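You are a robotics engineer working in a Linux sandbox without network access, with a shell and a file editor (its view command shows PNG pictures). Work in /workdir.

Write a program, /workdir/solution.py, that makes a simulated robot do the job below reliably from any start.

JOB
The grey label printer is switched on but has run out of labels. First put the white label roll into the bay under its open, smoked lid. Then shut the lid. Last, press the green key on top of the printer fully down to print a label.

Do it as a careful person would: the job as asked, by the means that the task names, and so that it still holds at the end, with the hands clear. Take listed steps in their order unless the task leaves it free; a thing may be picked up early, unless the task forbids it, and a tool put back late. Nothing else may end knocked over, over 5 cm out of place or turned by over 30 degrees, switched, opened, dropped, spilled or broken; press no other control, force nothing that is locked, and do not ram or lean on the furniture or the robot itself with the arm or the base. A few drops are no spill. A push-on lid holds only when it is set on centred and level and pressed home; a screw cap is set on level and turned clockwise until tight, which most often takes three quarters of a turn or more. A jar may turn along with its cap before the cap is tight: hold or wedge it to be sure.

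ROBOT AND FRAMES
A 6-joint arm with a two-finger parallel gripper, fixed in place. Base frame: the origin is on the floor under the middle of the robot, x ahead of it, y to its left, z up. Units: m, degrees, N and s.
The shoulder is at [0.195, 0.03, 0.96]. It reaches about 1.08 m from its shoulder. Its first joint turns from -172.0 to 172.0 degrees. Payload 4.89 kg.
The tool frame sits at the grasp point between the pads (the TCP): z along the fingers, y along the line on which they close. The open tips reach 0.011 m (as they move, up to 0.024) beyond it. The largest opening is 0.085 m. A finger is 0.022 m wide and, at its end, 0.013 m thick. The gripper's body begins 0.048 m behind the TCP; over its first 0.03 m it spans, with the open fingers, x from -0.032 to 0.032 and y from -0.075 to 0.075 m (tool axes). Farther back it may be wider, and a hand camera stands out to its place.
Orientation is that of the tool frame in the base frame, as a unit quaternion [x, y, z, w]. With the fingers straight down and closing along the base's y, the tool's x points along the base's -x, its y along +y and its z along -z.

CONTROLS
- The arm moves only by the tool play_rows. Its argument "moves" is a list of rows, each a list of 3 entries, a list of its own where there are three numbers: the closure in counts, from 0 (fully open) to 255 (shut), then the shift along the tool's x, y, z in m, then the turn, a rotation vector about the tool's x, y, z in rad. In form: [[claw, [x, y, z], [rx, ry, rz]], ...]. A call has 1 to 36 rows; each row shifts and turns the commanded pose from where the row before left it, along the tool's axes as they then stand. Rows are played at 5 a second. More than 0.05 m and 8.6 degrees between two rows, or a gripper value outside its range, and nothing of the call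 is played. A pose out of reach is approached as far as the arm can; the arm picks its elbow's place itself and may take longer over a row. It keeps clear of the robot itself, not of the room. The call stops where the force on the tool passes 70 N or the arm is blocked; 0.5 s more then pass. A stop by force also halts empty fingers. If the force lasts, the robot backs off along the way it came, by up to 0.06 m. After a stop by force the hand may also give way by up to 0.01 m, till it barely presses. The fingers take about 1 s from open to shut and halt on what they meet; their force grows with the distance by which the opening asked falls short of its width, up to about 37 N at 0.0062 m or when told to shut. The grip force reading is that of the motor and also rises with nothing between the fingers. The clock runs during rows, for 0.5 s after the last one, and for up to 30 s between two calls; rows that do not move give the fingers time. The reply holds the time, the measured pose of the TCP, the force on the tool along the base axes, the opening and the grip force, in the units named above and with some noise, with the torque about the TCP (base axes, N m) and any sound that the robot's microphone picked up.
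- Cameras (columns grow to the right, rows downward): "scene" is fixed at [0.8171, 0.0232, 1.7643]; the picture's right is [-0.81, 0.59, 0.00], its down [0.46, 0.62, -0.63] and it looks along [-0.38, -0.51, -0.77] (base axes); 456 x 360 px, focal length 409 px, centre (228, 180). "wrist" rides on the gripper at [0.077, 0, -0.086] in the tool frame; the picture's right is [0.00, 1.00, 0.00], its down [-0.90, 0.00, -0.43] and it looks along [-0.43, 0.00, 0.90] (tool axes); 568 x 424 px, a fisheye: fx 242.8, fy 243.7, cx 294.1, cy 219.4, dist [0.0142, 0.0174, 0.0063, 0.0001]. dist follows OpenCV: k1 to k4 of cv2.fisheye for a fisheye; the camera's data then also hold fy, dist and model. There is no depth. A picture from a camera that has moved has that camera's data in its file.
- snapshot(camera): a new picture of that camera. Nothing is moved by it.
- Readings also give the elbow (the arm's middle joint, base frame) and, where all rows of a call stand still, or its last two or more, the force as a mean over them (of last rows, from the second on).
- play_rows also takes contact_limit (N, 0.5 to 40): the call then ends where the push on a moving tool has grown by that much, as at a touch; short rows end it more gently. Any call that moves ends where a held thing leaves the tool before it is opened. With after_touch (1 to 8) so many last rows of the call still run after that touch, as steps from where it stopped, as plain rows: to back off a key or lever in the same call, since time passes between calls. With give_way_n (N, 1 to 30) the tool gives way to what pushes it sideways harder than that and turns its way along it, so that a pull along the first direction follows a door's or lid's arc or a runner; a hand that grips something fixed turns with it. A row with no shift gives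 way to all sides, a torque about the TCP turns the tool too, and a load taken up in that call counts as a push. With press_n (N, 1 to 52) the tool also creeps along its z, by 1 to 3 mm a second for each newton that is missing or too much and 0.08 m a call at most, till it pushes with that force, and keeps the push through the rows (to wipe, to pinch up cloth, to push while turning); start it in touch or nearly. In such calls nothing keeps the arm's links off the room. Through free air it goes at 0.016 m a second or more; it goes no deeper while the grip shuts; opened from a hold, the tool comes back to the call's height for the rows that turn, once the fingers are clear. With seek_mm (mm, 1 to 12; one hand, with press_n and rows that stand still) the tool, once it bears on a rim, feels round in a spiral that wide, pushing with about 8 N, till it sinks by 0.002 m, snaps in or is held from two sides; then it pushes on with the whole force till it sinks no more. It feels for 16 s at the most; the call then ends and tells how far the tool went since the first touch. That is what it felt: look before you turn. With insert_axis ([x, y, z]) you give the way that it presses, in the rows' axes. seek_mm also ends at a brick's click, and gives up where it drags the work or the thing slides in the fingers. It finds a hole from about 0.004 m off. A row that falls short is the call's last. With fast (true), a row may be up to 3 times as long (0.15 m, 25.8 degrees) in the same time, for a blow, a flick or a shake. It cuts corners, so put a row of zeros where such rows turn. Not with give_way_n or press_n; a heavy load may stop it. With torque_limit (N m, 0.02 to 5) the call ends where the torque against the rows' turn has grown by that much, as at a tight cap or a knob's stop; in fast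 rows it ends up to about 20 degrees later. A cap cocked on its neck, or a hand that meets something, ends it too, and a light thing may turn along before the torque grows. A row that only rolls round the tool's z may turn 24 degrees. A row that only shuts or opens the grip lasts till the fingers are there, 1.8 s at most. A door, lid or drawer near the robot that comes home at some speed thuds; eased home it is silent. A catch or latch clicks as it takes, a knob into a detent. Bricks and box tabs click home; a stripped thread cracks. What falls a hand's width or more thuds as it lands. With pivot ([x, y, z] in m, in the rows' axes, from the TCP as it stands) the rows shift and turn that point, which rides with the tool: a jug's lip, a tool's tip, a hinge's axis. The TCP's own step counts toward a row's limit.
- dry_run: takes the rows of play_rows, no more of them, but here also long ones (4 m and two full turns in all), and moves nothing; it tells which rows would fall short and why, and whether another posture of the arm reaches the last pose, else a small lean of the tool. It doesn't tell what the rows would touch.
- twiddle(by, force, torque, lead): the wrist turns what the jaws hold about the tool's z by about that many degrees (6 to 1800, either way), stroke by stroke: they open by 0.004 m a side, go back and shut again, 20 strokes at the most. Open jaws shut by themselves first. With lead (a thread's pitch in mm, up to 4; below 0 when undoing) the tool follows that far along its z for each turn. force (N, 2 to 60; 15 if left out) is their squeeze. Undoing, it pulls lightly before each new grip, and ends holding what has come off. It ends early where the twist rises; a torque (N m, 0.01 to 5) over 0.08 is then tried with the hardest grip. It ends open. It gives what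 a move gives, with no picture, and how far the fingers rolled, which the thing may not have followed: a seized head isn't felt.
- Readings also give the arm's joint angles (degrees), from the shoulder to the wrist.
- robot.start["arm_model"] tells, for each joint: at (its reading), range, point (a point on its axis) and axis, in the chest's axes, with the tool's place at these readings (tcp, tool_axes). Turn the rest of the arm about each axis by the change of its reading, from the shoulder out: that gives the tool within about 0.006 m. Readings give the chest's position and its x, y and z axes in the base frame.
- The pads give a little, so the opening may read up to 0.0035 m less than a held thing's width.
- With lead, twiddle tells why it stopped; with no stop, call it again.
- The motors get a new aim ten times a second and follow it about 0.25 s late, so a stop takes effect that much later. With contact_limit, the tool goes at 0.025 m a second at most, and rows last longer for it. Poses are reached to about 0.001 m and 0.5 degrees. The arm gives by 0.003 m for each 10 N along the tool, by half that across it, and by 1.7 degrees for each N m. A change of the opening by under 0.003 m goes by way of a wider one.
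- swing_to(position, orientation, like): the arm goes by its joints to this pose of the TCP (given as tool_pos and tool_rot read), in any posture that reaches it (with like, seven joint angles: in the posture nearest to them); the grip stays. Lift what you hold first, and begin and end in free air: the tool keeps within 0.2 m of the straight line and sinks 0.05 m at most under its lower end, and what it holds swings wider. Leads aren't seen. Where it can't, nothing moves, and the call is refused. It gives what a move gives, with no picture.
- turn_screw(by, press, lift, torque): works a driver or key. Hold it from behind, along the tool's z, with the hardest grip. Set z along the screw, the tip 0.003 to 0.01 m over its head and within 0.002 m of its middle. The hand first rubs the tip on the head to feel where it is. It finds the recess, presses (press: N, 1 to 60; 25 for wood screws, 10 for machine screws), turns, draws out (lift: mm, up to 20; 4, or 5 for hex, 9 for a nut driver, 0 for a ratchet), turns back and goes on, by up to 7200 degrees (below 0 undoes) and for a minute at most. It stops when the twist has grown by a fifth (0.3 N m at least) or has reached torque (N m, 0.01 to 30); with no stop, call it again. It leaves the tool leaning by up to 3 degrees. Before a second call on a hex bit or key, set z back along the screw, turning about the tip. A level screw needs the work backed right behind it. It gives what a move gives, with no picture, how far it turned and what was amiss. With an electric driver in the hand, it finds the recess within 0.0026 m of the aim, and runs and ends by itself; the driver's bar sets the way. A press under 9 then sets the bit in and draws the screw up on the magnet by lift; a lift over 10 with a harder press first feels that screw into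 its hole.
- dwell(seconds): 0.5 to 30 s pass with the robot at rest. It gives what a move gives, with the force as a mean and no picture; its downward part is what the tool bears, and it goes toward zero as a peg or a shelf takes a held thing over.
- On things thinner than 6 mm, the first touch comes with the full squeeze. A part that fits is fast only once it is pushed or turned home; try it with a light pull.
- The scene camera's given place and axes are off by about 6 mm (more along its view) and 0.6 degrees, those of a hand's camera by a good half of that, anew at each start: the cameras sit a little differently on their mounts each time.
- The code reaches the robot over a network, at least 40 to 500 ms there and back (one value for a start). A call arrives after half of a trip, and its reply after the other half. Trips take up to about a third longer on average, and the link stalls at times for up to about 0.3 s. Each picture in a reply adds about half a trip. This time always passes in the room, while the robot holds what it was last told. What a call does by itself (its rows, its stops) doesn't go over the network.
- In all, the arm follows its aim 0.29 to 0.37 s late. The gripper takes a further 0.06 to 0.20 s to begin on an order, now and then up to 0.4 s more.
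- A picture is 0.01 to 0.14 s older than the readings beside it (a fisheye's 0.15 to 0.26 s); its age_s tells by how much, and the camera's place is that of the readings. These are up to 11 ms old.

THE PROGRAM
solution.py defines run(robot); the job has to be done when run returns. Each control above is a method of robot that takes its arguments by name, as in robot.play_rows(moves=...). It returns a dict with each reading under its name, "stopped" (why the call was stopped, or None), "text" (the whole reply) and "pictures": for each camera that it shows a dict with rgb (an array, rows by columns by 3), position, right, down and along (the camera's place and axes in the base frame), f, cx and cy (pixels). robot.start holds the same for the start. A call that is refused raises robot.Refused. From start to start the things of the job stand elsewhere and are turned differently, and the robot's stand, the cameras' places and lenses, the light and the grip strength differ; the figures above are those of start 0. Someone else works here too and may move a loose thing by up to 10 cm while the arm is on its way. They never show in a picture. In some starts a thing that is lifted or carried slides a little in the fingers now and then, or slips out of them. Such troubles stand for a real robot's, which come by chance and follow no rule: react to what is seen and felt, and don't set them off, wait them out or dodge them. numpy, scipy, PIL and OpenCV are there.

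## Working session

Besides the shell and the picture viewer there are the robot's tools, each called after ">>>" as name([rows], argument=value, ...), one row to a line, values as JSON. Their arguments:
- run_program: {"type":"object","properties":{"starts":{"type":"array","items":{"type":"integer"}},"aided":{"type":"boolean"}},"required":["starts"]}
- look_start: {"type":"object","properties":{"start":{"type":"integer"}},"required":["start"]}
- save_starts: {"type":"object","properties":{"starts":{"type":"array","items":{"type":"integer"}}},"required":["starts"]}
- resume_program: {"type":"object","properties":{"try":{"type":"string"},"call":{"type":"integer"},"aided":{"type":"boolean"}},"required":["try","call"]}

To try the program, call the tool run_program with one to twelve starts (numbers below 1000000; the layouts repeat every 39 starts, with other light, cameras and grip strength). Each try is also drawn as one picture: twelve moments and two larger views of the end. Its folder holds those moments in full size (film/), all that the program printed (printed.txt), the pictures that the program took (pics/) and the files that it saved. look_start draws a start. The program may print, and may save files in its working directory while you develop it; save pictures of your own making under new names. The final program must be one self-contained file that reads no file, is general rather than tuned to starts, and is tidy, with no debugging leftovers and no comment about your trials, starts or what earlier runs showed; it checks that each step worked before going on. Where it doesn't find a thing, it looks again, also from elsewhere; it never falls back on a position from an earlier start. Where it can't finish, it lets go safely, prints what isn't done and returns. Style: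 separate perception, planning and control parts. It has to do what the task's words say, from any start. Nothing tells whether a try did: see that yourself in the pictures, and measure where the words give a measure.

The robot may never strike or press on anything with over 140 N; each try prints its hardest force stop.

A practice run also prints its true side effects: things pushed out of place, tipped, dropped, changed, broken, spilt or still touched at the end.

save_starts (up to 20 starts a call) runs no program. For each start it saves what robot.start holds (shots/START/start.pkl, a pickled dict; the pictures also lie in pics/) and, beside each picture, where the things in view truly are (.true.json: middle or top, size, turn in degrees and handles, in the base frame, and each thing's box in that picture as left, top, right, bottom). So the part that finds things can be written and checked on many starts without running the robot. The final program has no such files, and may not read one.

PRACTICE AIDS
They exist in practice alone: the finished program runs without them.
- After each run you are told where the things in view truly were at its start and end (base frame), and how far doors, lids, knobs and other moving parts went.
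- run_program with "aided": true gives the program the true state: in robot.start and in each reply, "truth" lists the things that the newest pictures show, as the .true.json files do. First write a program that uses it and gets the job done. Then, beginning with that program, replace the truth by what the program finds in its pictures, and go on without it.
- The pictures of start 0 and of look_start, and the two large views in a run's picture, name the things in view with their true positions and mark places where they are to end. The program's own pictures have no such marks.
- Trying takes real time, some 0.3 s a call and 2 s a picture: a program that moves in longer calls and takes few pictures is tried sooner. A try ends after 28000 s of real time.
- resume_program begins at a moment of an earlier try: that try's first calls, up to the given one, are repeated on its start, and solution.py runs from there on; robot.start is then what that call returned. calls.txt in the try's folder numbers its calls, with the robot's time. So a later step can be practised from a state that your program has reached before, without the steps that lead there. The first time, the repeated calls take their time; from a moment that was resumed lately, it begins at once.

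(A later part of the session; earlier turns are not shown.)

```bash
cd /workdir && cat src/d_control.py src/a_geometry.py
```

```text
# ======================================================================================
# Control
# ======================================================================================

class Setback(Exception):
    """A step did not go as planned."""


class NoWay(Setback):
    """The hand cannot get where it is wanted."""


class Slip(Setback):
    """What was held has left the fingers."""


class Arm:
    """Moves the hand by rows and keeps track of where it has been told to be."""

    STRIDE, TWIST = 40 * MM, 8 * DEG
    MOST_ROWS = 36

    def __init__(self, robot):
        self.robot = robot
        self.reading = robot.start
        self.aim = self.pose
        self.claw = 0
        self.holding = False
        self.sounds = ''

    @property
    def pose(self):
        return Pose(self.reading['tool_pos'],
                    Rotation.from_quat(self.reading['tool_rot']).as_matrix())

    @property
    def gap(self):
        return self.reading['finger_gap']

    @property
    def push(self):
        """The force with which the hand bears on what is under it."""
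        return self.reading.get('mean force', self.reading['contact_force'])[2]

    def rows(self, poses):
        steps = [before.step_to(pose) for before, pose in zip([self.aim, *poses], poses)]
        return [[self.claw, step[:3].tolist(), step[3:].tolist()] for step in steps]

    def can_follow(self, legs):
        """Ask the robot whether it would get along these legs, clear of its own body."""
        poses = sum(legs, [])
        poses = poses[::-1][::len(poses) // self.MOST_ROWS + 1][::-1]
        return not poses or 'fall short' not in self.robot.dry_run(moves=self.rows(poses))['text']

    def play(self, poses, **options):
        """One row for each pose. Returns whether the rows were played to their end."""
        for first in range(0, len(poses), self.MOST_ROWS):
            batch = poses[first:first + self.MOST_ROWS]
            self.reading = self.robot.play_rows(moves=self.rows(batch), **options)
            self.sounds += str(self.reading.get('heard', ''))
            short = any(key.startswith('out of reach') for key in self.reading)
            ended = short or self.reading['stopped'] is not None
            self.aim = self.pose if ended else batch[-1]
            if self.holding and (self.gap < 30 * MM or 'left the tool' in self.reading['text']):
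                self.holding = False
                raise Slip('the roll slipped out of the fingers')
            if ended:
                return False
        return True

    def steps(self, poses, stride):
        """The way along the poses in even rows that shorten towards its end."""
        lengths = [max(a.distance(b), a.angle(b) * stride / self.TWIST, 1e-6)
                   for a, b in zip(poses, poses[1:])]
        marks = np.r_[0, np.cumsum(lengths)]
        left, size = [0], 1.5 * MM
        while left[-1] + size < marks[-1]:
            left.append(left[-1] + size)
            size = min(2.5 * size, stride)
        rows = []
        for mark in marks[-1] - np.array(left[::-1]):
            i = min(np.searchsorted(marks, mark, side='right') - 1, len(lengths) - 1)
            share = (mark - marks[i]) / lengths[i]
            rows.append(poses[i].nudged(poses[i].step_to(poses[i + 1]) * share))
        return rows

    def follow(self, legs, stride=STRIDE):
        """Go through free air along these legs, and come to rest in the last pose."""
        rows = [self.aim]
        for leg in legs:
            rows += self.steps([rows[-1], *leg], stride)
        goal = rows[-1]
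        for _ in range(3):
            if not self.play(rows[1:] + [goal] * 2):
                raise Setback('the arm was held up on its way')
            if self.pose.distance(goal) < 1.5 * MM and self.pose.angle(goal) < DEG:
                return
            self.aim = self.pose
            rows = [self.aim, *self.steps([self.aim, goal], 4 * MM)]
        self.aim = self.pose

    def swing(self, pose, joint_readings):
        """Go to a pose by the joints, into the posture that is nearest to these readings."""
        orientation = Rotation.from_matrix(pose.axes).as_quat()
        self.reading = self.robot.swing_to(position=pose.position.tolist(),
                                           orientation=orientation.tolist(), like=joint_readings)
        self.aim = self.pose

    def feel(self, poses, limit, stride=2 * MM):
        """Go gently through the poses. Returns whether a touch of `limit` newtons ended it."""
        return not self.play(self.steps([self.aim, *poses], stride), contact_limit=limit)

    def press(self, force):
        """Bear on what the fingers touch with this force."""
        self.play([self.aim] * 9, press_n=force)
        self.aim = self.pose

    def withdraw(self, distance):
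        """Back straight out of wherever the fingers are."""
        self.play(self.steps([self.aim, backed_off(self.aim, distance)], 10 * MM))
        self.aim = self.pose

    def set_gap(self, gap):
        claw = int(round(255 * (1 - gap / OPEN_GAP)))
        if claw != self.claw:
            self.claw, self.holding = claw, False
            self.play([self.aim])

    def grip(self, width):
        """Shut the fingers; returns whether they met something of this width, square or askew."""
        self.set_gap(0)
        self.holding = -4 * MM < self.gap - width < 7 * MM
        return self.holding

    def wait(self, seconds):
        self.reading = self.robot.dwell(seconds=seconds)

    def view(self, camera, picture=None):
        picture = picture or self.robot.snapshot(camera=camera)['pictures'][camera]
        return View(picture, hand_solid(self.pose, self.gap, with_camera=camera != 'wrist'))


"""Load a label printer: put the roll into the bay, shut the lid, press the print key.

The file has five parts: geometry, perception, planning, control and the job itself.
Lengths are in metres and angles in radians; tables of dimensions are given in millimetres.
"""
import contextlib
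import copy
import functools
import itertools
from dataclasses import dataclass
from typing import NamedTuple

import cv2
import numpy as np
from scipy import ndimage
from scipy.spatial.transform import Rotation

# ======================================================================================
# Geometry
# ======================================================================================

MM = 1e-3
DEG = np.pi / 180
X, Y, Z = np.eye(3)

COUNTER_HEIGHT = 0.92          # nominal; the printer's foot gives the measured one

ROLL_RADIUS = 26 * MM
ROLL_WIDTH = 43 * MM


def unit(vectors):
    return vectors / np.maximum(np.linalg.norm(vectors, axis=-1, keepdims=True), 1e-12)


def wrap(angle):
    return (angle + np.pi) % (2 * np.pi) - np.pi


def bearing(vector):
    return np.arctan2(vector[1], vector[0])


def turn(axis, angle):
    return cv2.Rodrigues(np.asarray(axis, float) * angle)[0]


class Pose:
    """A frame: its origin and its axes (the columns of a matrix)."""

    def __init__(self, position, axes=np.eye(3)):
        self.position = np.array(position, float)
        self.axes = np.array(axes, float)

    def __matmul__(self, other):
        return Pose(self.place(other.position), self.axes @ other.axes)

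    def inverse(self):
        return Pose(-self.position @ self.axes, self.axes.T)

    def place(self, points):
        """Points given in this frame, in the frame around it."""
        return np.asarray(points) @ self.axes.T + self.position

    def local(self, points):
        return (np.asarray(points) - self.position) @ self.axes

    def shifted(self, shift):
        return Pose(self.position + shift, self.axes)

    def nudged(self, step):
        """Moved by a step (shift and rotation vector) along its own axes."""
        return self @ Pose(step[:3], turn(step[3:6], 1))

    def step_to(self, other):
        relative = self.inverse() @ other
        return np.r_[relative.position, Rotation.from_matrix(relative.axes).as_rotvec()]

    def distance(self, other):
        return np.linalg.norm(other.position - self.position)

    def angle(self, other):
        return np.linalg.norm(self.step_to(other)[3:])

    def resembles(self, other):
        return self.distance(other) < 14 * MM and self.angle(other) < 14 * DEG


class Solid:
    """Boxes that are aligned with one frame; each is (x0, x1, y0, y1, z0, z1) in millimetres."""

    def __init__(self, frame, boxes):
        self.frame = frame
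        bounds = np.array(boxes, float).reshape(-1, 3, 2) * MM
        self.low, self.high = bounds.min(2), bounds.max(2)

    def hides(self, eye, points):
        """Whether the line from the eye to each point meets a box."""
        origin = self.frame.local(eye)
        rays = (self.frame.local(points) - origin)[:, None] + 1e-12
        first, second = (self.low - origin) / rays, (self.high - origin) / rays
        enter, leave = np.minimum(first, second).max(2), np.maximum(first, second).min(2)
        return ((enter < leave) & (leave > 0) & (enter < 1)).any(1)

    def distance(self, points):
        local = self.frame.local(points)[:, None]
        outside = np.maximum(np.maximum(self.low - local, local - self.high), 0)
        return np.linalg.norm(outside, axis=2).min(1)

    def skin(self, spacing=12 * MM):
        """Points spread over the faces of the boxes."""
        points = []
        for low, high in zip(self.low, self.high):
            ticks = [np.linspace(a, b, int((b - a) / spacing) + 2) for a, b in zip(low, high)]
            grid = np.stack(np.meshgrid(*ticks), -1).reshape(-1, 3)
            points.append(grid[((grid == low) | (grid == high)).any(1)])
        return self.frame.place(np.vstack(points))


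def stands_upright(roll):
    """The roll's frame has its origin in the middle and its x along the axis."""
    return abs(roll.axes[2, 0]) > np.cos(45 * DEG)


def resting_roll(place, level, yaw=None):
    """The roll at rest on a level: lying with its axis at `yaw`, or else standing on an end."""
    if yaw is None:
        return Pose([*place[:2], level + ROLL_WIDTH / 2], turn(Y, -90 * DEG))
    return Pose([*place[:2], level + ROLL_RADIUS], turn(Z, yaw))


def settled(roll, level):
    """The roll brought to rest on a level, the way up that it is."""
    return resting_roll(roll.position, level,
                        None if stands_upright(roll) else bearing(roll.axes[:, 0]))


def roll_shift(before, after):
    """How far the roll's rim has moved between two frames."""
    askew = np.arccos(min(abs(before.axes[:, 0] @ after.axes[:, 0]), 1))
    return before.distance(after) + ROLL_RADIUS * askew


def roll_distance(roll, points):
    local = roll.local(points)
    beyond = [np.abs(local[:, 0]) - ROLL_WIDTH / 2, np.hypot(*local[:, 1:].T) - ROLL_RADIUS]
    return np.hypot(*np.maximum(beyond, 0))


def roll_solid(roll):
    return Solid(roll, [(-22, 22, -26, 26, -15, 15), (-22, 22, -15, 15, -26, 26),
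                        (-22, 22, -21, 21, -21, 21)])


def finger_reach(gap):
    """How far the finger tips stand out beyond the TCP at this opening."""
    return np.interp(gap, [0, 43 * MM, 62 * MM, 85 * MM], [24 * MM, 22 * MM, 19 * MM, 11 * MM])


def hand_solid(tool, gap, with_camera=True):
    pad, tip = gap / 2 / MM, finger_reach(gap) / MM
    boxes = [(-32, 32, -42, 42, -80, -48), (-42, 42, -42, 42, -240, -80),
             (-58, -30, -18, 18, -125, -85)]
    for side in (-1, 1):
        boxes += [(-11, 11, side * pad, side * (pad + 14), tip - 38, tip),
                  (-20, 20, side * pad, side * (pad + 16), -95, tip - 38),
                  (-14, 14, side * pad, side * (pad + 34), -60, tip - 40),
                  (-17, 17, side * pad, side * 80, -95, -33)]
    return Solid(tool, boxes + [(42, 100, -16, 16, -120, -78)] * with_camera)


class Printer:
    """The printer's frame: origin under its middle, y from the keys to the lid's hinge, z up."""

    TOP = 78 * MM
    BAY = np.array([0, 50, 12]) * MM           # middle of the bay's floor
    BAY_HALF_SIZE = np.array([35, 39]) * MM
    KEY = np.array([28, -25, 83]) * MM         # middle of the key's top
    KEY_TRAVEL = 2 * MM
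    HINGE = np.array([0, 100, 82]) * MM
    LID_OPEN = 95 * DEG
    LID_TIPPED = 50 * DEG                      # leaves room for the hand behind the printer

    def __init__(self, frame, lid_angle=LID_OPEN):
        self.frame = frame
        self.lid_angle = lid_angle

    @property
    def level(self):
        return self.frame.position[2]

    @property
    def heading(self):
        return bearing(self.frame.axes[:, 1])

    def lid_frame(self, angle):
        """Origin on the hinge, -y along the lid, z out of its outer face."""
        return self.frame @ Pose(self.HINGE, turn(X, -angle))

    def body(self):
        return Solid(self.frame, [(-55, 55, -100, 100, 0, 10), (-55, 55, -50, 100, 0, 78),
                                  (-27, -12, -32, -18, 78, 90), (16, 40, -33, -17, 78, 83)])

    def lid(self):
        return Solid(self.lid_frame(self.lid_angle),
                     [(-52, 52, -92, 0, -4, 4), (-18, 18, -102, -86, 0, 11)])

    def solids(self):
        return [self.body(), self.lid()]

    def bay_holds(self, point):
        local = self.frame.local(point) - self.BAY
        return np.all(np.abs(local[:2]) < self.BAY_HALF_SIZE) and local[2] < self.TOP - self.BAY[2]
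```

```bash
cd /workdir && cat src/b_perception.py
```

```text
# ======================================================================================
# Perception
# ======================================================================================

SURE, LIKELY = 0.8, 0.62       # shares of an outline that must lie on edges of the picture
RESTING_HEIGHTS = np.array([0, 10, 40, 78]) * MM      # a fallen roll may lie on something


class View:
    """A picture with its camera. `hand` is the gripper as it stood, where it rides the camera."""

    FISHEYE_LIMIT = 63 * DEG

    def __init__(self, picture, hand=None):
        self.picture, self.hand = picture, hand
        axes = np.column_stack([picture['right'], picture['down'], picture['along']])
        self.camera = Pose(picture['position'], axes)
        self.depth_doubt = 6 * MM      # how far off the camera's given place may be along its view
        self.rgb = np.asarray(picture['rgb'], np.float32)
        self.white = cv2.GaussianBlur(self.rgb.min(2), (0, 0), 0.6)
        self.red = cv2.GaussianBlur(self.rgb[..., 0], (0, 0), 0.6)

    def remounted(self, step):
        """The same picture, with the camera's place corrected by a step along its axes."""
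        view = copy.copy(self)
        view.camera, view.depth_doubt = self.camera.nudged(step), 0
        return view

    @property
    def eye(self):
        return self.camera.position

    def focus(self, level):
        """The point on a level at which the camera looks."""
        along = self.camera.axes[:, 2]
        return self.eye + along * (level - self.eye[2]) / along[2]

    def project(self, points, camera=None):
        local = (camera or self.camera).local(points)
        lens = self.picture
        if 'dist' in lens:
            radius = np.maximum(np.hypot(local[..., 0], local[..., 1]), 1e-9)
            theta = np.arctan2(radius, local[..., 2])
            scale = theta * np.polyval([*lens['dist'][::-1], 1], theta ** 2) / radius
        else:
            scale = 1 / np.maximum(local[..., 2], 1e-6)
        focal = [lens['f'], lens.get('fy', lens['f'])]
        return local[..., :2] * scale[..., None] * focal + [lens['cx'], lens['cy']]

    def sees(self, points, solids=()):
        pixels = self.project(points)
        seen = np.all((pixels > 3) & (pixels < np.array(self.white.shape[::-1]) - 4), axis=1)
        seen &= unit(self.camera.local(points))[:, 2] > np.cos(self.FISHEYE_LIMIT)
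        for solid in [*solids, *filter(None, [self.hand])]:
            seen &= ~solid.hides(self.eye, points)
        return seen


def sample(image, pixels):
    return ndimage.map_coordinates(image, [pixels[..., 1], pixels[..., 0]], order=1, mode='nearest')


@dataclass
class Outline:
    """Points on a thing's edges, in its own frame, with the edges' direction and darker side."""
    points: np.ndarray
    along: np.ndarray
    darker: np.ndarray

    def __getitem__(self, keep):
        return Outline(self.points[keep], self.along[keep], self.darker[keep])

    @staticmethod
    def join(parts):
        return Outline(*(np.vstack(column) for column in zip(*parts)))


def straight_edge(start, end, darker, spacing=3 * MM):
    start, end = np.array(start) * MM, np.array(end) * MM
    points = np.linspace(start, end, int(np.linalg.norm(end - start) / spacing) + 2)
    return points, np.tile(unit(end - start), (len(points), 1)), np.tile(darker, (len(points), 1))


# An edge of the printer: its ends, its darker side, and the side it must be seen from.
PRINTER_EDGES = [
    ((55, -46, 76), (55, 6, 76), X, -X), ((-55, -46, 76), (-55, 6, 76), -X, X),           # body
    ((55, 15, 76), (55, 94, 76), X, -X), ((-55, 15, 76), (-55, 94, 76), -X, X),
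    ((55, -95, 9), (55, -54, 9), X, -X), ((-55, -95, 9), (-55, -54, 9), -X, X),           # tray
    ((-50, -100, 9), (50, -100, 9), -Y, Y),
    ((-45, -33, 78), (-30, -33, 78), Y, Z), ((-45, -17.4, 78), (-30, -17.4, 78), -Y, Z),  # switch
    ((-47.8, -30, 78), (-47.8, -20, 78), X, Z), ((-4, -30, 78), (-4, -20, 78), -X, Z),
    ((20, -33, 80), (36, -33, 80), Y, Z), ((20, -17, 80), (36, -17, 80), -Y, Z),          # key
    ((16, -29, 80), (16, -21, 80), X, Z), ((40.2, -29, 80), (40.2, -21, 80), -X, Z),
    ((-30, 9.3, 76), (30, 9.3, 76), Y, -Y),                                               # bay
]

# The printer's top as patches, each painted over the last: x0, x1, y0, y1, paleness, weight.
PRINTER_PATCHES = [
    (-72, 72, -50, 100, 0.2, 0.5), (-55, 55, -50, 100, 1.0, 1.0), (-36, 36, 10, 100, 0.5, 0.3),
    (-48, -4, -33, -17, 0.2, 3.0), (-27, -12, -33, -17, 1.0, 1.0), (16, 40, -33, -17, 0.25, 3.0),
]


def printer_outline(frame, view, solids):
    eye = frame.local(view.eye)
    parts = [straight_edge(start, end, darker) for start, end, darker, side in PRINTER_EDGES
             if unit(eye - np.array(start) * MM) @ side > 0.03]
    if not parts:
        return Outline(*np.zeros((3, 0, 3)))
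    outline = Outline.join(parts)
    lifted = frame.place(outline.points + 3 * MM * unit(eye - outline.points) + 2 * MM * Z)
    own = Solid(frame, [(-55, 55, -50, 100, 0, 78), (-27, -12, -32, -18, 78, 90)])
    return outline[view.sees(lifted, [own, *solids])]


def roll_outline(frame, view, solids, with_ends=False):
    """The border of the roll's curved side, with or without the end that shows; or of its upper
    end, where it stands upright."""
    eye = frame.local(view.eye)
    angles = np.linspace(0, 2 * np.pi, 56, endpoint=False)
    radial = np.column_stack([0 * angles, np.cos(angles), np.sin(angles)])
    side_shows = radial @ eye > ROLL_RADIUS
    end = X * ROLL_WIDTH / 2
    if stands_upright(frame) and not with_ends:
        parts = [(radial * ROLL_RADIUS + np.sign(eye[0]) * end, np.cross(X, radial), radial)]
    else:
        parts = []
        for sign in (-1, 1):
            end_counts = with_ends and sign * eye[0] > end[0]
            rim = radial[side_shows != end_counts]
            parts.append((rim * ROLL_RADIUS + sign * end, np.cross(X, rim),
                          rim if end_counts else 0 * rim + sign * X))
            if side_shows.any():
                spread = np.arccos(ROLL_RADIUS / np.hypot(*eye[1:]))
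                grazing = turn(X, np.arctan2(eye[2], eye[1]) + sign * spread) @ Y
                line = [(grazing * ROLL_RADIUS + share * end) / MM for share in (-0.88, 0.88)]
                parts.append(straight_edge(*line, grazing))
    outline = Outline.join(parts)
    return outline[view.sees(frame.place(outline.points + 2 * MM * outline.darker), solids)]


def find_steps(view, frame, outline, reach):
    """Across each outline point, the strongest step from pale to dark within `reach` pixels.

    Returns where the steps are, their directions, and their contrast (0 to 1)."""
    points = frame.place(outline.points)
    pixels = view.project(points)
    along = unit(view.project(frame.place(outline.points + MM * outline.along)) - pixels)
    darker = view.project(frame.place(outline.points + MM * outline.darker)) - pixels
    across = along[:, ::-1] * [1, -1]
    across *= np.where((across * darker).sum(1) < 0, -1, 1)[:, None]
    offsets = np.arange(-reach - 3, reach + 3.1, 0.5)
    lines = pixels[:, None] + offsets[:, None] * across[:, None]
    profile = sum(sample(view.red, lines + k * along[:, None]) for k in (-1, 0, 1)) / 3
    drop, offsets = profile[:, 2:-6] - profile[:, 6:-2], offsets[4:-4]
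    best = 1 + (drop * np.exp(-0.5 * (offsets / (1.5 * reach)) ** 2))[:, 1:-1].argmax(1)
    rows = np.arange(len(best))
    before, peak, after = (drop[rows, best + k] for k in (-1, 0, 1))
    vertex = np.clip(0.5 * (before - after) / np.minimum(before - 2 * peak + after, -1e-3), -1, 1)
    pale, dark = profile[rows, best], profile[rows, best + 8]
    contrast = np.clip((pale - dark) / (pale + 15), 0, 1)
    return pixels + (offsets[best] + 0.5 * vertex)[:, None] * across, across, contrast


@dataclass
class Fit:
    frame: Pose
    mount: np.ndarray      # further correction of the camera's place on the hand
    support: float         # share of the visible outline that lies on an edge of the picture
    count: int             # number of visible outline points

    @property
    def merit(self):
        return self.support * min(self.count / 55, 1)


def fit_outline(outline_of, frame, views, slack, solids=(), mount_slack=np.zeros(6),
                reaches=(8, 5, 3, 2, 2)):
    """Move a thing's frame, within `slack`, till its outline lies on the pictures' edges.

    With `mount_slack`, the camera's place on the hand is fitted along with it."""
    spread = np.r_[slack, mount_slack, 0.4]        # the last unknown is the edges' bloom in pixels
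    free = np.flatnonzero(spread)
    state = np.zeros(13)

    def misses(state, matches):
        moved = frame.nudged(state[:6])
        return np.concatenate([
            ((view.project(moved.place(points), view.camera.nudged(state[6:12])) - found)
             * across).sum(1) + state[12] for view, points, found, across, _ in matches])

    for reach in reaches:
        moved, matches = frame.nudged(state[:6]), []
        for view in views:
            corrected = view.remounted(state[6:12])
            outline = outline_of(moved, corrected, solids)
            matches.append((view, outline.points, *find_steps(corrected, moved, outline, reach)))
        contrast = np.concatenate([match[4] for match in matches])
        if len(contrast) < 12:
            return Fit(moved, state[6:12], 0.0, len(contrast))
        for _ in range(3):
            miss = misses(state, matches)
            slopes = np.column_stack([
                misses(state + 1e-3 * spread * (np.arange(13) == i), matches) - miss
                for i in free]) / 1e-3
            weight = np.clip(contrast / 0.3, 0, 1) ** 2 / (1 + (miss / (0.3 * reach)) ** 2)
            normal = slopes.T @ (weight[:, None] * slopes) + np.eye(len(free))
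            pull = slopes.T @ (weight * miss) + state[free] / spread[free]
            state[free] -= np.linalg.solve(normal, pull) * spread[free]
    on_edge = (np.abs(misses(state, matches)) < 1.2) & (contrast > 0.12)
    return Fit(frame.nudged(state[:6]), state[6:12], on_edge.mean(), len(on_edge))


def square(middle, half_size, height):
    """A grid of points on a level plane."""
    ticks = np.arange(-half_size, half_size, Plan.STEP)
    xs, ys = np.meshgrid(middle[0] + ticks, middle[1] + ticks)
    return np.dstack([xs, ys, np.full_like(xs, height)])


class Plan:
    """A picture laid flat on a grid of points."""

    STEP = 4 * MM

    def __init__(self, view, points, solids=()):
        self.points = points
        self.seen = view.sees(points.reshape(-1, 3), solids).reshape(points.shape[:2])
        self.white = sample(view.white, view.project(points))

    def edges(self):
        """The slope of the relative paleness along both axes."""
        return np.dstack(np.gradient(np.log(self.white + 20))) * self.seen[..., None]

    def likeness(self, pattern, weight):
        """Normalised correlation with a pattern at every place, over what the camera saw."""
        def gather(image, kernel):
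            return cv2.filter2D(np.float32(image * self.seen), -1, np.float32(kernel * weight),
                                borderType=cv2.BORDER_CONSTANT)
        total = np.maximum(gather(1, 1), 1e-3)
        mean, pattern_mean = gather(self.white, 1) / total, gather(1, pattern) / total
        variance = np.maximum(gather(self.white ** 2, 1) / total - mean ** 2, 0) + 15 ** 2
        pattern_variance = np.maximum(gather(1, pattern ** 2) / total - pattern_mean ** 2, 0.02)
        covariance = gather(self.white, pattern) / total - mean * pattern_mean
        return covariance / np.sqrt(variance * pattern_variance) * np.sqrt(total / weight.sum())

    def peaks(self, score, count, least):
        tops = (score == cv2.dilate(score, np.ones((11, 11)))) & (score > least)
        return sorted(zip(*np.nonzero(tops)), key=lambda cell: -score[cell])[:count]

    @classmethod
    def stencil(cls, radius):
        ticks = np.arange(-int(radius / cls.STEP), int(radius / cls.STEP) + 1) * cls.STEP / MM
        return np.meshgrid(ticks, ticks)


def printer_candidates(view, level, middle, half_size, lid_shut=False):
    """Frames at which the picture looks like the printer's top, the likeliest first."""
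    plan = Plan(view, square(middle, half_size, level + Printer.TOP))
    xs, ys = Plan.stencil(0.125)
    yaws, scores = np.arange(0, 360, 10) * DEG, []
    for yaw in yaws:
        x, y = xs * np.cos(yaw) + ys * np.sin(yaw), ys * np.cos(yaw) - xs * np.sin(yaw)
        pattern, weight = np.zeros((2, *xs.shape))
        for x0, x1, y0, y1, paleness, share in PRINTER_PATCHES:
            inside = (x > x0) & (x < x1) & (y > y0) & (y < y1)
            pattern[inside], weight[inside] = paleness, share
        if lid_shut:
            pattern[y > 10] = 0.25
        scores.append(plan.likeness(pattern, weight))
    best = np.argmax(scores, axis=0)
    return [Pose(plan.points[cell] - Printer.TOP * Z, turn(Z, yaws[best[cell]]))
            for cell in plan.peaks(np.max(scores, axis=0), 3, 0.35)]


def roll_candidates(view, level, middle, half_size, solids):
    """Places where the picture shows a pale spot of the roll's size, the likeliest first."""
    plan = Plan(view, square(middle, half_size, level + ROLL_WIDTH), solids)
    plan.white = ndimage.grey_closing(plan.white * plan.seen, 5)       # fills the core's hole
    radius = np.hypot(*Plan.stencil(0.055))
    spot, ring = radius < 22, (radius > 38) & (radius < 55)
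    score = plan.likeness(1.0 * spot, spot / spot.sum() + ring / ring.sum())
    pale = ndimage.uniform_filter(plan.white, 7).clip(1)
    return [plan.points[cell] for cell in plan.peaks(score * (pale / pale.max()) ** 0.25, 6, 0.4)]


def fit_printer(printer, view, hidden_by=(), reaches=(10, 6, 4, 3, 2, 2)):
    return fit_outline(printer_outline, printer.frame, [view], [0.02, 0.02, 0, 0, 0, 0.2],
                       [printer.lid(), *hidden_by], [0, 0, view.depth_doubt, 0, 0, 0], reaches)


def search_printer(view, level, middle, half_size, lid_angle=Printer.LID_OPEN, hidden_by=()):
    """The printer, if the picture shows it within this square of the room."""
    fits = [fit_printer(Printer(frame, lid_angle), view, hidden_by, reaches=(5, 3, 2, 2))
            for frame in printer_candidates(view, level, middle, half_size, lid_angle == 0)]
    best = max(fits, key=lambda fit: fit.merit, default=None)
    return Printer(best.frame, lid_angle) if best and best.merit > SURE else None


def track_printer(printer, view, hidden_by=()):
    """The printer where it was or, if it has been moved, nearby; None if it isn't seen."""
    fit = fit_printer(printer, view, hidden_by)
    if fit.merit > (LIKELY if fit.frame.distance(printer.frame) < 3 * MM else SURE):
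        return Printer(fit.frame, printer.lid_angle)
    place = printer.frame.position
    return search_printer(view, place[2], place, 0.3, printer.lid_angle, hidden_by)


def calibrate(printer, views):
    """Fit the printer and the camera's true place on the hand to views from several sides."""
    mount_slack = np.r_[np.array([4, 4, 6]) * MM, np.full(3, 0.5 * DEG)]
    return fit_outline(printer_outline, printer.frame, views, [0.02, 0.02, 2 * MM, 0, 0, 0.2],
                       [printer.lid()], mount_slack, reaches=(12, 8, 5, 3, 2, 2))


def bay_is_covered(printer, view):
    """Whether the dark lid hides the pale rails on both sides of the bay."""
    def paleness(x, ys):
        points = np.column_stack([np.full(9, x), np.linspace(*ys, 9), np.full(9, 78)]) * MM
        return np.median(sample(view.white, view.project(printer.frame.place(points))))
    return all(paleness(x, (18, 40)) < 0.75 * paleness(x, (-12, -4)) for x in (-42, 42))


def fit_roll(roll, views, solids, slack):
    pixel = np.linalg.norm(roll.position - views[0].eye) / views[0].picture['f']
    reaches = np.maximum(np.array([10, 7, 4, 2, 1]) * MM / pixel, 2.5)
    outlines = [functools.partial(roll_outline, with_ends=with_ends) for with_ends in (False, True)]
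    return max((fit_outline(outline_of, roll, views, slack, solids, reaches=reaches)
                for outline_of in outlines), key=lambda fit: fit.merit)


def fit_resting_roll(roll, views, solids, rise=1.5 * MM, tilt=0):
    if stands_upright(roll):
        return fit_roll(roll, views, solids, [rise, 0.02, 0.02, 0, tilt, tilt])
    return fit_roll(roll, views, solids, [0.02, 0.02, rise, 0, tilt, 0.5])


def fit_roll_near(place, level, view, solids):
    """The best fit of the roll around a place, however it rests there."""
    return max((fit_resting_roll(resting_roll(place, level, yaw), [view], solids)
                for yaw in (None, *np.arange(0, 180, 30) * DEG)), key=lambda fit: fit.merit)


def roll_likeness(fit, view, solids):
    """The merit of a fit, lowered where the thing isn't white or would be inside another."""
    if any(solid.distance([fit.frame.position])[0] < 18 * MM for solid in solids):
        return 0.0
    xs, ys = np.meshgrid(*[np.linspace(-12, 12, 5) * MM] * 2)
    top = fit.frame.position + np.column_stack([xs.ravel(), ys.ravel(), np.full(25, 22 * MM)])
    colour = [np.median(sample(view.rgb[..., k], view.project(top))) for k in range(3)]
    return fit.merit - 2 * max(1 - min(colour) / (max(colour) + 1) - 0.18, 0)


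def rate_places(places, level, view, solids):
    """The roll fitted around each place: (likeness, frame), the best first."""
    fits = [fit_roll_near(place, level, view, solids) for place in places]
    return sorted(((roll_likeness(fit, view, solids), fit.frame) for fit in fits),
                  key=lambda found: -found[0])


def search_roll(view, level, middle, half_size, solids, count):
    """Whatever may be the roll within this square of the room."""
    places = roll_candidates(view, level, middle, half_size, solids)
    return rate_places(places[:count], level, view, solids)


def search_roll_on_printer(view, printer):
    """The same on the printer's top, against which the roll hardly stands out."""
    places = [printer.frame.place(np.array([x, y, 0]) * MM)
              for x in range(-44, 45, 22) for y in range(-40, 75, 22)]
    places = [place for place in places if not printer.bay_holds(place)]
    return rate_places(places, printer.level + Printer.TOP, view, printer.solids())


def track_roll(roll, view, printer, trusted=True):
    """The roll in a close picture, where it was expected or nearby; None if it isn't seen.

    Where a trusted earlier sighting had it, less evidence will do than anywhere else."""
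    solids = printer.solids()
    fit = fit_resting_roll(roll, [view], solids)
    likeness = roll_likeness(fit, view, solids)
    if likeness > SURE:
        return fit.frame
    for height in RESTING_HEIGHTS:
        found = search_roll(view, printer.level + height, roll.position, 0.2, solids, 2)
        if found and found[0][0] > SURE:
            return found[0][1]
        if trusted and likeness > LIKELY and roll_shift(roll, fit.frame) < 25 * MM:
            return fit.frame
    return None


def confirm_roll(roll, views, printer):
    """The roll as several views place it; None if they disagree, or show a flat thing."""
    solids = printer.solids()
    fit = fit_resting_roll(roll, views, solids, rise=0.02, tilt=0.03)
    resting = settled(fit.frame, printer.level)
    height = fit.frame.position[2] - resting.position[2]
    likeness = np.median([roll_likeness(fit, view, solids) for view in views])
    if likeness < (SURE + LIKELY) / 2 or height < -6 * MM or roll.distance(fit.frame) > 45 * MM:
        return None
    return fit.frame if height > 3.5 * MM else fit_resting_roll(resting, views, solids, 0).frame


class Relief:
    """Whatever stands on the counter around a place, other than the known things.

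    Along each ray of the first view, an edge lies at the height where all views agree on it."""

    HALF_SIZE, RISE = 0.3, 8 * MM

    def __init__(self, views, level, middle, known):
        ground = square(middle, self.HALF_SIZE, level)
        points = self.edge_points(views, ground)
        for solid in known:
            points = points[solid.distance(points) > 14 * MM]
        self.corner, self.cell = ground[0, 0], np.array([Plan.STEP, Plan.STEP, self.RISE])
        shape = np.array([*ground.shape[:2], 40])
        tops = np.zeros(shape, bool)
        tops[tuple(np.clip(np.rint(self.cells(points)), 0, shape - 1).astype(int).T)] = True
        pieces = ndimage.label(ndimage.binary_dilation(tops))[0] * tops
        tops &= np.bincount(pieces.ravel())[pieces] >= 20
        filled = np.maximum.accumulate(tops[..., ::-1], axis=2)[..., ::-1]
        self.field = (ndimage.distance_transform_edt(~filled, self.cell) if filled.any()
                      else np.ones(shape))

    def edge_points(self, views, ground):
        eye = views[0].eye
        layers = np.array([ground + (eye - ground) * height / (eye[2] - ground[0, 0, 2])
                           for height in np.arange(0, 0.21, self.RISE)])
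        scores = np.array([self.agreement([Plan(view, layer) for view in views])
                           for layer in layers])
        lowest = (scores > scores.max(0) - 0.04).argmax(0)
        found = (scores.max(0) > 0.6) & (lowest > 2)
        return layers[(lowest[found], *np.nonzero(found))]

    @staticmethod
    def agreement(plans):
        """How well the edges of these plans coincide at each place, from -1 to 1."""
        def around(image):
            return cv2.GaussianBlur(image, (0, 0), 1.3)
        edges = [plan.edges() for plan in plans]
        edges = np.array([edge / np.sqrt(around((edge ** 2).sum(2)) + 0.025 ** 2)[..., None]
                          for edge in edges])
        count = sum(plan.seen for plan in plans)
        products = (edges.sum(0) ** 2).sum(2) - (edges ** 2).sum((0, 3))
        return around(products) / np.maximum(count * (count - 1), 6)

    def cells(self, points):
        return (points - self.corner) / self.cell

    def distance(self, points):
        return ndimage.map_coordinates(self.field, self.cells(points).T, order=1, cval=1.0)


def bare_places(printer, view):
    """The places beside the printer where the picture shows the least on the counter."""
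    plan = Plan(view, square(printer.frame.position, 0.3, printer.level), printer.solids())
    clutter = np.where(plan.seen, (plan.edges() ** 2).sum(2), 0.01)
    places = [printer.frame.place(np.array([x, y, 0]) * MM)
              for x in (-155, 155) for y in (-40, -10, 20, 50, 80)]
    return sorted(places, key=lambda place: np.mean(
        clutter[np.linalg.norm(plan.points - place, axis=2) < 60 * MM]))[:6]


def roll_in_bay(printer, view):
    floor = printer.frame.place(Printer.BAY)
    fits = [fit_roll_near(floor + printer.frame.axes @ Y * offset, floor[2], view, [printer.lid()])
            for offset in (-8 * MM, 8 * MM)]
    return any(fit.merit > LIKELY and printer.bay_holds(fit.frame.position) for fit in fits)


def held_roll(expected, view):
    """The roll between the fingers, where it may have slid."""
    fit = fit_roll(expected, [view], [], [1 * MM, 0.01, 0.01, 0, 0.03, 0.03])
    return fit.frame if fit.merit > LIKELY else expected
```

```bash
cd /workdir && cat src/c_planning.py; cat src/z_debug.py; cat dev/build.sh
```

```text
# ======================================================================================
# Planning
# ======================================================================================

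OPEN_GAP = 85.3 * MM
CRUISE_HEIGHT = 105 * MM       # the hand and its load cross the counter's clutter above this
LOOK_HEIGHT = 200 * MM         # finger tips are above the lid, whatever its angle
SAFE_HEIGHT = 245 * MM         # the hand is above the tall things at the back as well
GRIP_DEPTH = 21 * MM           # how far the finger tips reach down over the roll
BAY_DEPTH = 15 * MM            # how far the finger tips fit into the bay beside the roll


def tool_pose(position, heading, lean=np.zeros(3)):
    """Fingers down, with the camera behind them as seen along `heading`, then leaned."""
    return Pose(position, turn(lean, 1) @ turn(Z, heading) @ np.diag([-1, 1, -1]))


def lean_towards(direction, angle):
    """The rotation vector that points the fingers towards a compass direction."""
    return angle * np.array([np.sin(direction), -np.cos(direction), 0])


def attitude(tool):
    """The heading and the lean of a tool pose."""
    lean = unit(np.cross(-Z, tool.axes[:, 2])) * np.arccos(np.clip(-tool.axes[2, 2], -1, 1))
    return bearing(-turn(lean, -1) @ tool.axes[:, 0]), lean


def backed_off(tool, distance):
    return tool.shifted(-distance * tool.axes[:, 2])


def held_by_ends(load):
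    """Whether a roll, given in the tool's frame, has its flat ends against the pads."""
    return abs(load.axes[1, 0]) > np.cos(45 * DEG)


def gripped(tool, roll):
    """The roll in the tool's frame, once the pads have centred it and turned it square."""
    load = tool.inverse() @ roll
    axis = load.axes[:, 0]
    squared = unit(axis * (Y if held_by_ends(load) else X + Z))
    return Pose(load.position * (X + Z), turn(np.cross(axis, squared), 1) @ load.axes)


def holds(roll):
    """Ways to hold the roll: (drawback, tool pose, opening on the way in, width that is held).

    Only a lying roll that is held by its ends can go into the bay; any other hold serves to
    lay it down where it can be taken that way."""
    axis = bearing(roll.axes[:, 0])
    by_ends = 0, ROLL_WIDTH, GRIP_DEPTH - ROLL_RADIUS
    by_sides = 9, 2 * ROLL_RADIUS, 7 * MM
    if stands_upright(roll):
        kinds = [(*by_sides, facing) for facing in np.arange(0, 360, 20) * DEG]
        pitches, slides = (-58, -45, -20, 0, 20, 35, 45), (0,)
    else:
        kinds = [(*kind, axis + angle * DEG) for kind, angle
                 in [(by_ends, 90), (by_ends, -90), (by_sides, 0), (by_sides, 180)]]
        pitches, slides = range(-56, 57, 8), (0, 9, -9)
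    for (drawback, width, overlap, facing), pitch, tilt, slide, spare in itertools.product(
            kinds, pitches, (0, 15, -15), slides, (20, 10)):
        tool = tool_pose(roll.position, facing, lean_towards(facing, pitch * DEG))
        tool.axes = turn(lean_towards(facing + 90 * DEG, tilt * DEG), 1) @ tool.axes
        tool = tool.nudged([slide * MM, 0, overlap - finger_reach(width), 0, 0, 0])
        drawback += abs(tilt) / 4 + abs(slide) / 4 + (20 - spare) / 5
        if stands_upright(roll) and abs(pitch) < 25:       # too steep to turn it over
            drawback += 15
        yield drawback, tool, width + spare * MM, width


class Grasp(NamedTuple):
    hover: Pose        # over the clutter
    near: Pose         # from here the way leads along the fingers
    pose: Pose
    gap: float
    width: float


class Kinematics:
    """The arm's joints, from the model that the robot gives of itself."""

    ELBOW = 2
    POSTURE = np.array([0, -10, 75, 65, 90, 0]) * DEG      # elbow up, wrist unflipped, hand down

    def __init__(self, start):
        model = start['arm_model']
        self.real = np.linalg.norm(model['axis'], axis=1) > 0
        self.points, self.axes = (np.array(model[key])[self.real] for key in ('point', 'axis'))
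        self.reference = self.angles(model['at'])
        self.limits = np.array(model['range'])[self.real] * DEG + np.array([4, -4]) * DEG
        self.limits[self.ELBOW, 0] += 12 * DEG       # a straight arm moves poorly
        self.chest = Pose(start['chest position'], np.transpose(start['chest axes']))
        self.tool = Pose(model['tcp'], np.transpose(model['tool_axes']))
        self.base = self.chest.place(self.points[0])
        self.ahead = self.outward(self.forward(self.POSTURE)[0].position)

    def angles(self, readings):
        return np.array(readings)[self.real] * DEG

    def readings(self, joints):
        readings = np.zeros(len(self.real))
        readings[self.real] = joints / DEG
        return readings.tolist()

    def outward(self, position):
        return bearing(position - self.base)

    def facing(self, position):
        """The working posture, turned towards a place."""
        angle = wrap(self.outward(position) - self.ahead)
        return self.POSTURE + [angle, 0, 0, 0, 0, angle]

    def forward(self, joints):
        """The tool's pose, and a point on each joint's axis with that axis."""
        frame, points, axes = self.chest, [], []
        for point, axis, change in zip(self.points, unit(self.axes), joints - self.reference):
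            points.append(frame.place(point))
            axes.append(frame.axes @ axis)
            rotation = turn(axis, change)
            frame = frame @ Pose(point - rotation @ point, rotation)
        return frame @ self.tool, np.array(points), np.array(axes)

    def solve(self, tool, joints=None):
        """Joint angles for a pose, in the working posture; None where it is out of reach."""
        joints = self.facing(tool.position) if joints is None else joints
        for _ in range(40):
            now, points, axes = self.forward(joints)
            step = now.step_to(tool)
            error = np.r_[now.axes @ step[:3], now.axes @ step[3:]]
            if np.abs(error).max() < 5e-4:
                joints = np.r_[joints[:-1], wrap(joints[-1])]
                inside = np.all((joints > self.limits[:, 0]) & (joints < self.limits[:, 1]))
                return joints if inside else None
            slopes = np.vstack([np.cross(axes, now.position - points).T, axes.T])
            change = np.linalg.solve(slopes.T @ slopes + 1e-4 * np.eye(6), slopes.T @ error)
            joints = joints + np.clip(change, -0.3, 0.3)
            if joints[self.ELBOW] < 0:
                break
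        return None

    def in_posture(self, joints):
        planned = self.solve(self.forward(joints)[0])
        return planned is not None and np.abs(planned - joints).max() < 10 * DEG

    def way_into_posture(self, joints, position):
        """Short steps into the working posture; the whole arm first turns towards a place."""
        goal = self.facing(position)
        stops = [joints, np.r_[goal[0], joints[1:]], goal]
        for a, b in zip(stops, stops[1:]):
            count = int(np.abs(b - a).max() / (40 * DEG)) + 1
            yield from np.linspace(a, b, count + 1)[1:]

    def links(self, joints):
        """Points along the forearm and the wrist, and in the caps that overhang the joints."""
        tool, points, _ = self.forward(joints)
        points = points[self.ELBOW:]
        caps = points - 30 * MM * unit(np.diff([*points, tool.position], axis=0))
        return np.vstack([caps, *(np.linspace(a, b, 12) for a, b in zip(points, points[1:]))])


class Planner:
    """Finds ways for the hand, at one opening and with one load, around the printer."""

    MARGIN, TIGHT_MARGIN = 12 * MM, 2.5 * MM
    LINK_RADIUS = 50 * MM

    def __init__(self, kinematics, level, solids, gap, load=None):
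        self.kinematics, self.level, self.solids = kinematics, level, solids
        self.skin = hand_solid(Pose(np.zeros(3)), gap).skin()
        if load is not None:
            self.skin = np.vstack([self.skin, roll_solid(load).skin()])

    def variant(self, gap, load=None):
        return Planner(self.kinematics, self.level, self.solids, gap, load)

    def underside(self, tool):
        """The height of the lowest point of the hand or its load over the counter."""
        return tool.place(self.skin)[:, 2].min() - self.level

    def room(self, points):
        return min([points[:, 2].min() - self.level,
                    *(solid.distance(points).min() for solid in self.solids)])

    def clearance(self, tool, joints):
        return min(self.room(tool.place(self.skin)),
                   self.room(self.kinematics.links(joints)) - self.LINK_RADIUS)

    def reaches(self, poses):
        return all(self.kinematics.solve(pose) is not None for pose in poses)

    def allows(self, poses, margin=MARGIN):
        """Whether the arm can pass through these closely spaced poses."""
        joints = None
        for pose in poses:
            before, joints = joints, self.kinematics.solve(pose, joints)
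            if joints is None or self.clearance(pose, joints) < margin:
                return False
            if before is not None and np.abs(joints - before).max() > np.pi:
                return False
        return True

    def line(self, start, goal):
        """Poses along a straight line; the hand turns the way that its last joint allows."""
        (heading, lean), (goal_heading, goal_lean) = attitude(start), attitude(goal)
        swing = wrap(goal_heading - heading)
        first, last = self.kinematics.solve(start), self.kinematics.solve(goal)
        if first is not None and last is not None:
            by_joints = (last[0] - first[0]) - (last[-1] - first[-1])
            swing = by_joints + wrap(swing - by_joints)
        turning = abs(swing) + np.linalg.norm(goal_lean - lean)
        count = int(max(start.distance(goal) / (20 * MM), turning / (7 * DEG))) + 1
        return [tool_pose(start.position + share * (goal.position - start.position),
                          heading + share * swing, lean + share * (goal_lean - lean))
                for share in np.arange(1, count + 1) / count]

    def raised(self, tool, height, spare_lean):
        """The pose lifted till its underside is at a height, leaned as far as reach needs."""
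        heading, lean = attitude(tool)
        outward = self.kinematics.outward(tool.position)
        for angle in np.arange(0, 41, 5) * DEG:
            pose = tool_pose(tool.position, heading, lean + lean_towards(outward, angle))
            pose = pose.shifted(max(height - self.underside(pose), 0) * Z)
            if self.reaches([pose]):
                angle += spare_lean * (angle > 0)
                return tool_pose(pose.position, heading, lean + lean_towards(outward, angle))
        return None

    def routes(self, start, goal):
        """Clear ways to the goal, as lists of legs: up, across and down, the lowest first;
        then the same with a step to the side at one end."""
        def ends_at(pose):
            aside = turn(Z, self.kinematics.outward(pose.position)) @ Y * 0.15
            return [[pose], [pose.shifted(aside), pose], [pose.shifted(-aside), pose]]

        ends = [(pose, self.kinematics.solve(pose)) for pose in (start, goal)]
        if ends[1][1] is None:
            return
        margin = min([self.MARGIN, *(0.8 * self.clearance(*end) - 0.5 * MM
                                     for end in ends if end[1] is not None)])
        lowest = np.clip(max(map(self.underside, (start, goal))), CRUISE_HEIGHT, SAFE_HEIGHT)
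        starts, goals = ends_at(start), ends_at(goal)
        for first, last in [(0, 0), (0, 1), (0, 2), (1, 0), (2, 0)]:
            for rise, spare_lean in itertools.product((0, 30, 60, 95, 130), (0, 10)):
                tops = [self.raised(end[0], lowest + rise * MM, spare_lean * DEG)
                        for end in (starts[first], goals[last])]
                if None not in tops:
                    stops = [*starts[first][::-1], *tops, *goals[last]]
                    legs = [self.line(a, b) for a, b in zip(stops, stops[1:])
                            if a.distance(b) > 0.2 * MM or a.angle(b) > 0.2 * DEG]
                    if self.allows(sum(legs, []), margin):
                        yield legs
                        break

    def viewpoints(self, camera, target, distance, heading, pitch=0, height=LOOK_HEIGHT,
                   screens=()):
        """Poses from which the hand's camera has the target above its fingers, the best first.

        The `screens` must leave most of a roll at the target in sight."""
        sight = camera.axes @ turn(X, 18 * DEG) @ Z
        outward = self.kinematics.outward(target)
        swings = (0, 25, -25, 60, -60) + (100, -100, 140, -140, 180) * bool(screens)
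        wanted = roll_solid(Pose(target)).skin()
        for share, lean, swing in itertools.product((0.15, 0.4), (0, 12, 24, 36, 48), swings):
            facing = heading + swing * DEG
            pose = tool_pose(target, facing, lean_towards(facing, pitch)
                             + lean_towards(outward, lean * DEG))
            pose = pose.shifted(-pose.axes @ (camera.position + distance * sight))
            rise = max(height - self.underside(pose), 0)
            pose = pose.shifted(pose.axes @ sight * rise / (pose.axes @ sight)[2])
            eye = pose.place(camera.position)
            hidden = sum(solid.hides(eye, wanted).mean() for solid in screens)
            if hidden < share and self.allows([pose]):
                yield pose

    def awkwardness(self, tool, heading):
        """Grows with lean (more so towards the robot, or with the camera low) and with turn."""
        facing, lean = attitude(tool)
        outward = turn(Z, self.kinematics.outward(tool.position)) @ X
        lean = np.linalg.norm(lean) - 0.4 * tool.axes[:, 2] @ outward - min(tool.axes[2, 0], 0)
        return lean / (10 * DEG) + abs(wrap(facing - heading)) / np.pi

    def approach(self, goal, margin):
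        """Poses (hover, near, goal) that lead down to a goal on the counter; or None."""
        near = backed_off(goal, 35 * MM)
        if not self.allows([goal, *self.line(goal, near)], margin):
            return None
        hover = self.raised(near, CRUISE_HEIGHT, 0)
        clear = hover is not None and self.allows(self.line(near, hover), margin)
        return (hover, near, goal) if clear else None

    def grasps(self, roll, heading, places):
        """Grasps of the roll that lead on to the bay or to one of these places, the best first."""
        variant, options = functools.lru_cache(None)(self.variant), []
        for drawback, tool, gap, width in holds(roll):
            points = tool.place(variant(gap).skin)
            room = self.room(points) if roll_distance(roll, points).min() > 3 * MM else 0
            if room > self.TIGHT_MARGIN:
                drawback += self.awkwardness(tool, heading) + 0.7 * max(9 - room / MM, 0)
                options.append((drawback, tool, gap, width, min(0.8 * room, 6 * MM)))
        for _, tool, gap, width, margin in sorted(options, key=lambda option: option[0]):
            way = variant(gap).approach(tool, margin)
            load = gripped(tool, roll)
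            if way and (held_by_ends(load) or any(self.lay_downs(load, heading, places))):
                yield Grasp(*way, gap, width)

    def lay_downs(self, load, heading, places):
        """Ways (hover, near, goal) to put a held roll on these places, in their order.

        It is laid on its side unless the hand would have to lie nearly flat for that."""
        axis = load.axes[:, 0]
        pitch = 0 if held_by_ends(load) else wrap(2 * np.arctan2(-axis[2], axis[0])) / 2
        height = ROLL_RADIUS
        if abs(pitch) > 65 * DEG:
            pitch, height = pitch - np.sign(pitch) * 90 * DEG, ROLL_WIDTH / 2
        opened = self.variant(2 * ROLL_RADIUS + 14 * MM)
        for place in places:
            tools = [tool_pose(place + height * Z, facing, lean_towards(facing, pitch))
                     for facing in heading + np.arange(0, 360, 30) * DEG]
            for tool in sorted(tools, key=lambda tool: self.awkwardness(tool, heading)):
                way = opened.approach(tool.shifted(-tool.axes @ load.position), 5 * MM)
                if way:
                    yield self.raised(way[0], CRUISE_HEIGHT, 0) or way[0], *way[1:]


def bay_poses(printer, load):
    """The pose over the bay and the one to let go in, for a roll that is held at `load`."""
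    tool = tool_pose(printer.frame.place(Printer.BAY), printer.heading)
    hanging = tool.axes @ load.position
    along = printer.frame.axes[:, 1]
    height = max(Printer.TOP - Printer.BAY[2] - BAY_DEPTH + finger_reach(ROLL_WIDTH),
                 ROLL_RADIUS - hanging[2] + 2 * MM)
    release = tool.shifted(height * Z - along * np.clip(hanging @ along + 3 * MM, -0.01, 0.01))
    return release.shifted(80 * MM * Z), release


def lid_sweep(printer, first, last, pitch):
    """Poses in which an edge of the shut fingers' tips takes the lid from one angle to another."""
    side = np.sign(first - last)       # the lid's outer face is pushed to shut it
    tool = tool_pose(np.zeros(3), printer.heading, lean_towards(printer.heading, pitch))
    tool = tool.shifted(-tool.axes @ [side * 11 * MM, 0, finger_reach(0)])
    spot = np.array([0, -72, 4] if side > 0 else [0, -82, -4]) * MM
    touches = [printer.lid_frame(angle).place(spot) for angle in np.linspace(first, last, 20)]
    run_up = [touches[0] + side * back * printer.frame.axes[:, 1]
              for back in np.arange(26, 0, -6) * MM]
    return [tool.shifted(point) for point in run_up + touches]


def key_pose(printer):
    """The pose in which the shut fingers' tips just touch the key."""
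    return backed_off(tool_pose(printer.frame.place(Printer.KEY), printer.heading), finger_reach(0))




# ---- DEBUG ----
def _debug():
    import time, pickle
    np.set_printoptions(precision=1, suppress=True, linewidth=200)
    LOG = open('trace.txt', 'w')
    J = {}
    def note(*a):
        print(*a, file=LOG); LOG.flush()
    def where(p):
        j = J.get('job')
        h, l = attitude(p)
        if j is None or j.printer is None: return f'w{p.position*1e3} h{h/DEG:.0f} l{np.linalg.norm(l)/DEG:.0f}'
        return f'{j.printer.frame.local(p.position)*1e3} h{wrap(h-j.printer.heading)/DEG:.0f} l{np.linalg.norm(l)/DEG:.0f}'
    play = Arm.play
    def play2(self, poses, **o):
        try: return play(self, poses, **o)
        finally:
            r = self.reading
            note(f"  play n{len(poses)} {o or ''} t{r['t']:.0f} at {where(self.pose)} err {(self.pose.position-poses[-1].position)*1e3} F{np.array(r['contact_force'])} gap{r['finger_gap']*1e3:.1f}", (r['stopped'] or '')[:60], r.get('heard', ''), [k for k in r if k.startswith('out of')] or '')
    Arm.play = play2
    sw = Arm.swing
    def sw2(self, pose, like):
        try: sw(self, pose, like); note('swing', np.array(like), np.array(self.reading['joint angles']))
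        except Exception as e: note('swing REFUSED', np.array(like), e); raise
    Arm.swing = sw2
    init = Job.__init__
    def init2(self, robot):
        J['job'] = self; init(self, robot)
    Job.__init__ = init2
    def show(x):
        if isinstance(x, Fit): return f'fit {x.support:.2f} n{x.count} {x.frame.position*1e3} mount {x.mount[:3]*1e3} {x.mount[3:]/DEG}'
        if isinstance(x, Printer): return f'printer {x.frame.position*1e3} {x.heading/DEG:.1f}'
        if isinstance(x, Pose): return f'pose {x.position*1e3} yaw {bearing(x.axes[:,0])/DEG:.1f}' + (' UP' if stands_upright(x) else '')
        if isinstance(x, (list, tuple)): return '[' + ', '.join(show(y) for y in x[:3]) + ']'
        if isinstance(x, float): return f'{x:.2f}'
        return str(x)
    def wrapf(name):
        f = globals()[name]
        def g(*a, **k):
            t = time.process_time(); r = f(*a, **k); note(f'{name} -> {show(r)} ({time.process_time()-t:.1f}s)'); return r
        globals()[name] = g
    for n in 'search_printer fit_printer calibrate bay_is_covered search_roll search_roll_on_printer track_roll confirm_roll roll_in_bay held_roll'.split(): wrapf(n)
    rl = roll_likeness
    def rl2(fit, view, so):
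        r = rl(fit, view, so)
        if r > 0.45: note(f'    likeness {r:.2f} n{fit.count} {show(fit.frame)}')
        return r
    globals()['roll_likeness'] = rl2
    for n in 'measure_printer load_roll find_roll reach_for lay_down swing_lid put_roll_into_bay shut_lid press_key get_clear finish'.split():
        def mk(n, f):
            def g(self, *a, **k):
                note('==', n)
                try: return f(self, *a, **k)
                except Setback as e: note('!!', n, e); raise
            return g
        setattr(Job, n, mk(n, getattr(Job, n)))
    ri = Relief.__init__
    def ri2(self, *a):
        t = time.process_time(); ri(self, *a); J['n'] = J.get('n', 0) + 1; note(f'relief ({time.process_time()-t:.1f}s)')
        if 'DUMP' in globals(): pickle.dump(([(v.picture, v.camera.position, v.camera.axes, v.hand.frame.position, v.hand.frame.axes) for v in a[0]], a[1], a[2], [(k.frame.position, k.frame.axes) for k in a[3]]), open(f"relief{J['n']}.pkl", 'wb'))
    Relief.__init__ = ri2
    cf = Arm.can_follow
    def cf2(self, legs):
        r = cf(self, legs); note(('route ' if r else 'REFUSED ') + ' | '.join(where(l[-1]) for l in legs)); return r
    Arm.can_follow = cf2
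    ho = Job.hover_over
    def ho2(self, roll):
        t = time.process_time(); g = ho(self, roll); note(f'grasp {where(g.pose)} xz{g.pose.axes[2,0]:.1f} gap{g.gap*1e3:.0f} w{g.width*1e3:.0f} roll {self.printer.frame.local(roll.position)*1e3} ({time.process_time()-t:.1f}s)'); return g
    Job.hover_over = ho2
_debug()
cd /workdir; cat src/[a-e]_*.py > dev/sol.py
if [ "$1" = final ]; then cp dev/sol.py solution.py; else cat dev/sol.py src/z_debug.py > solution.py; fi
```

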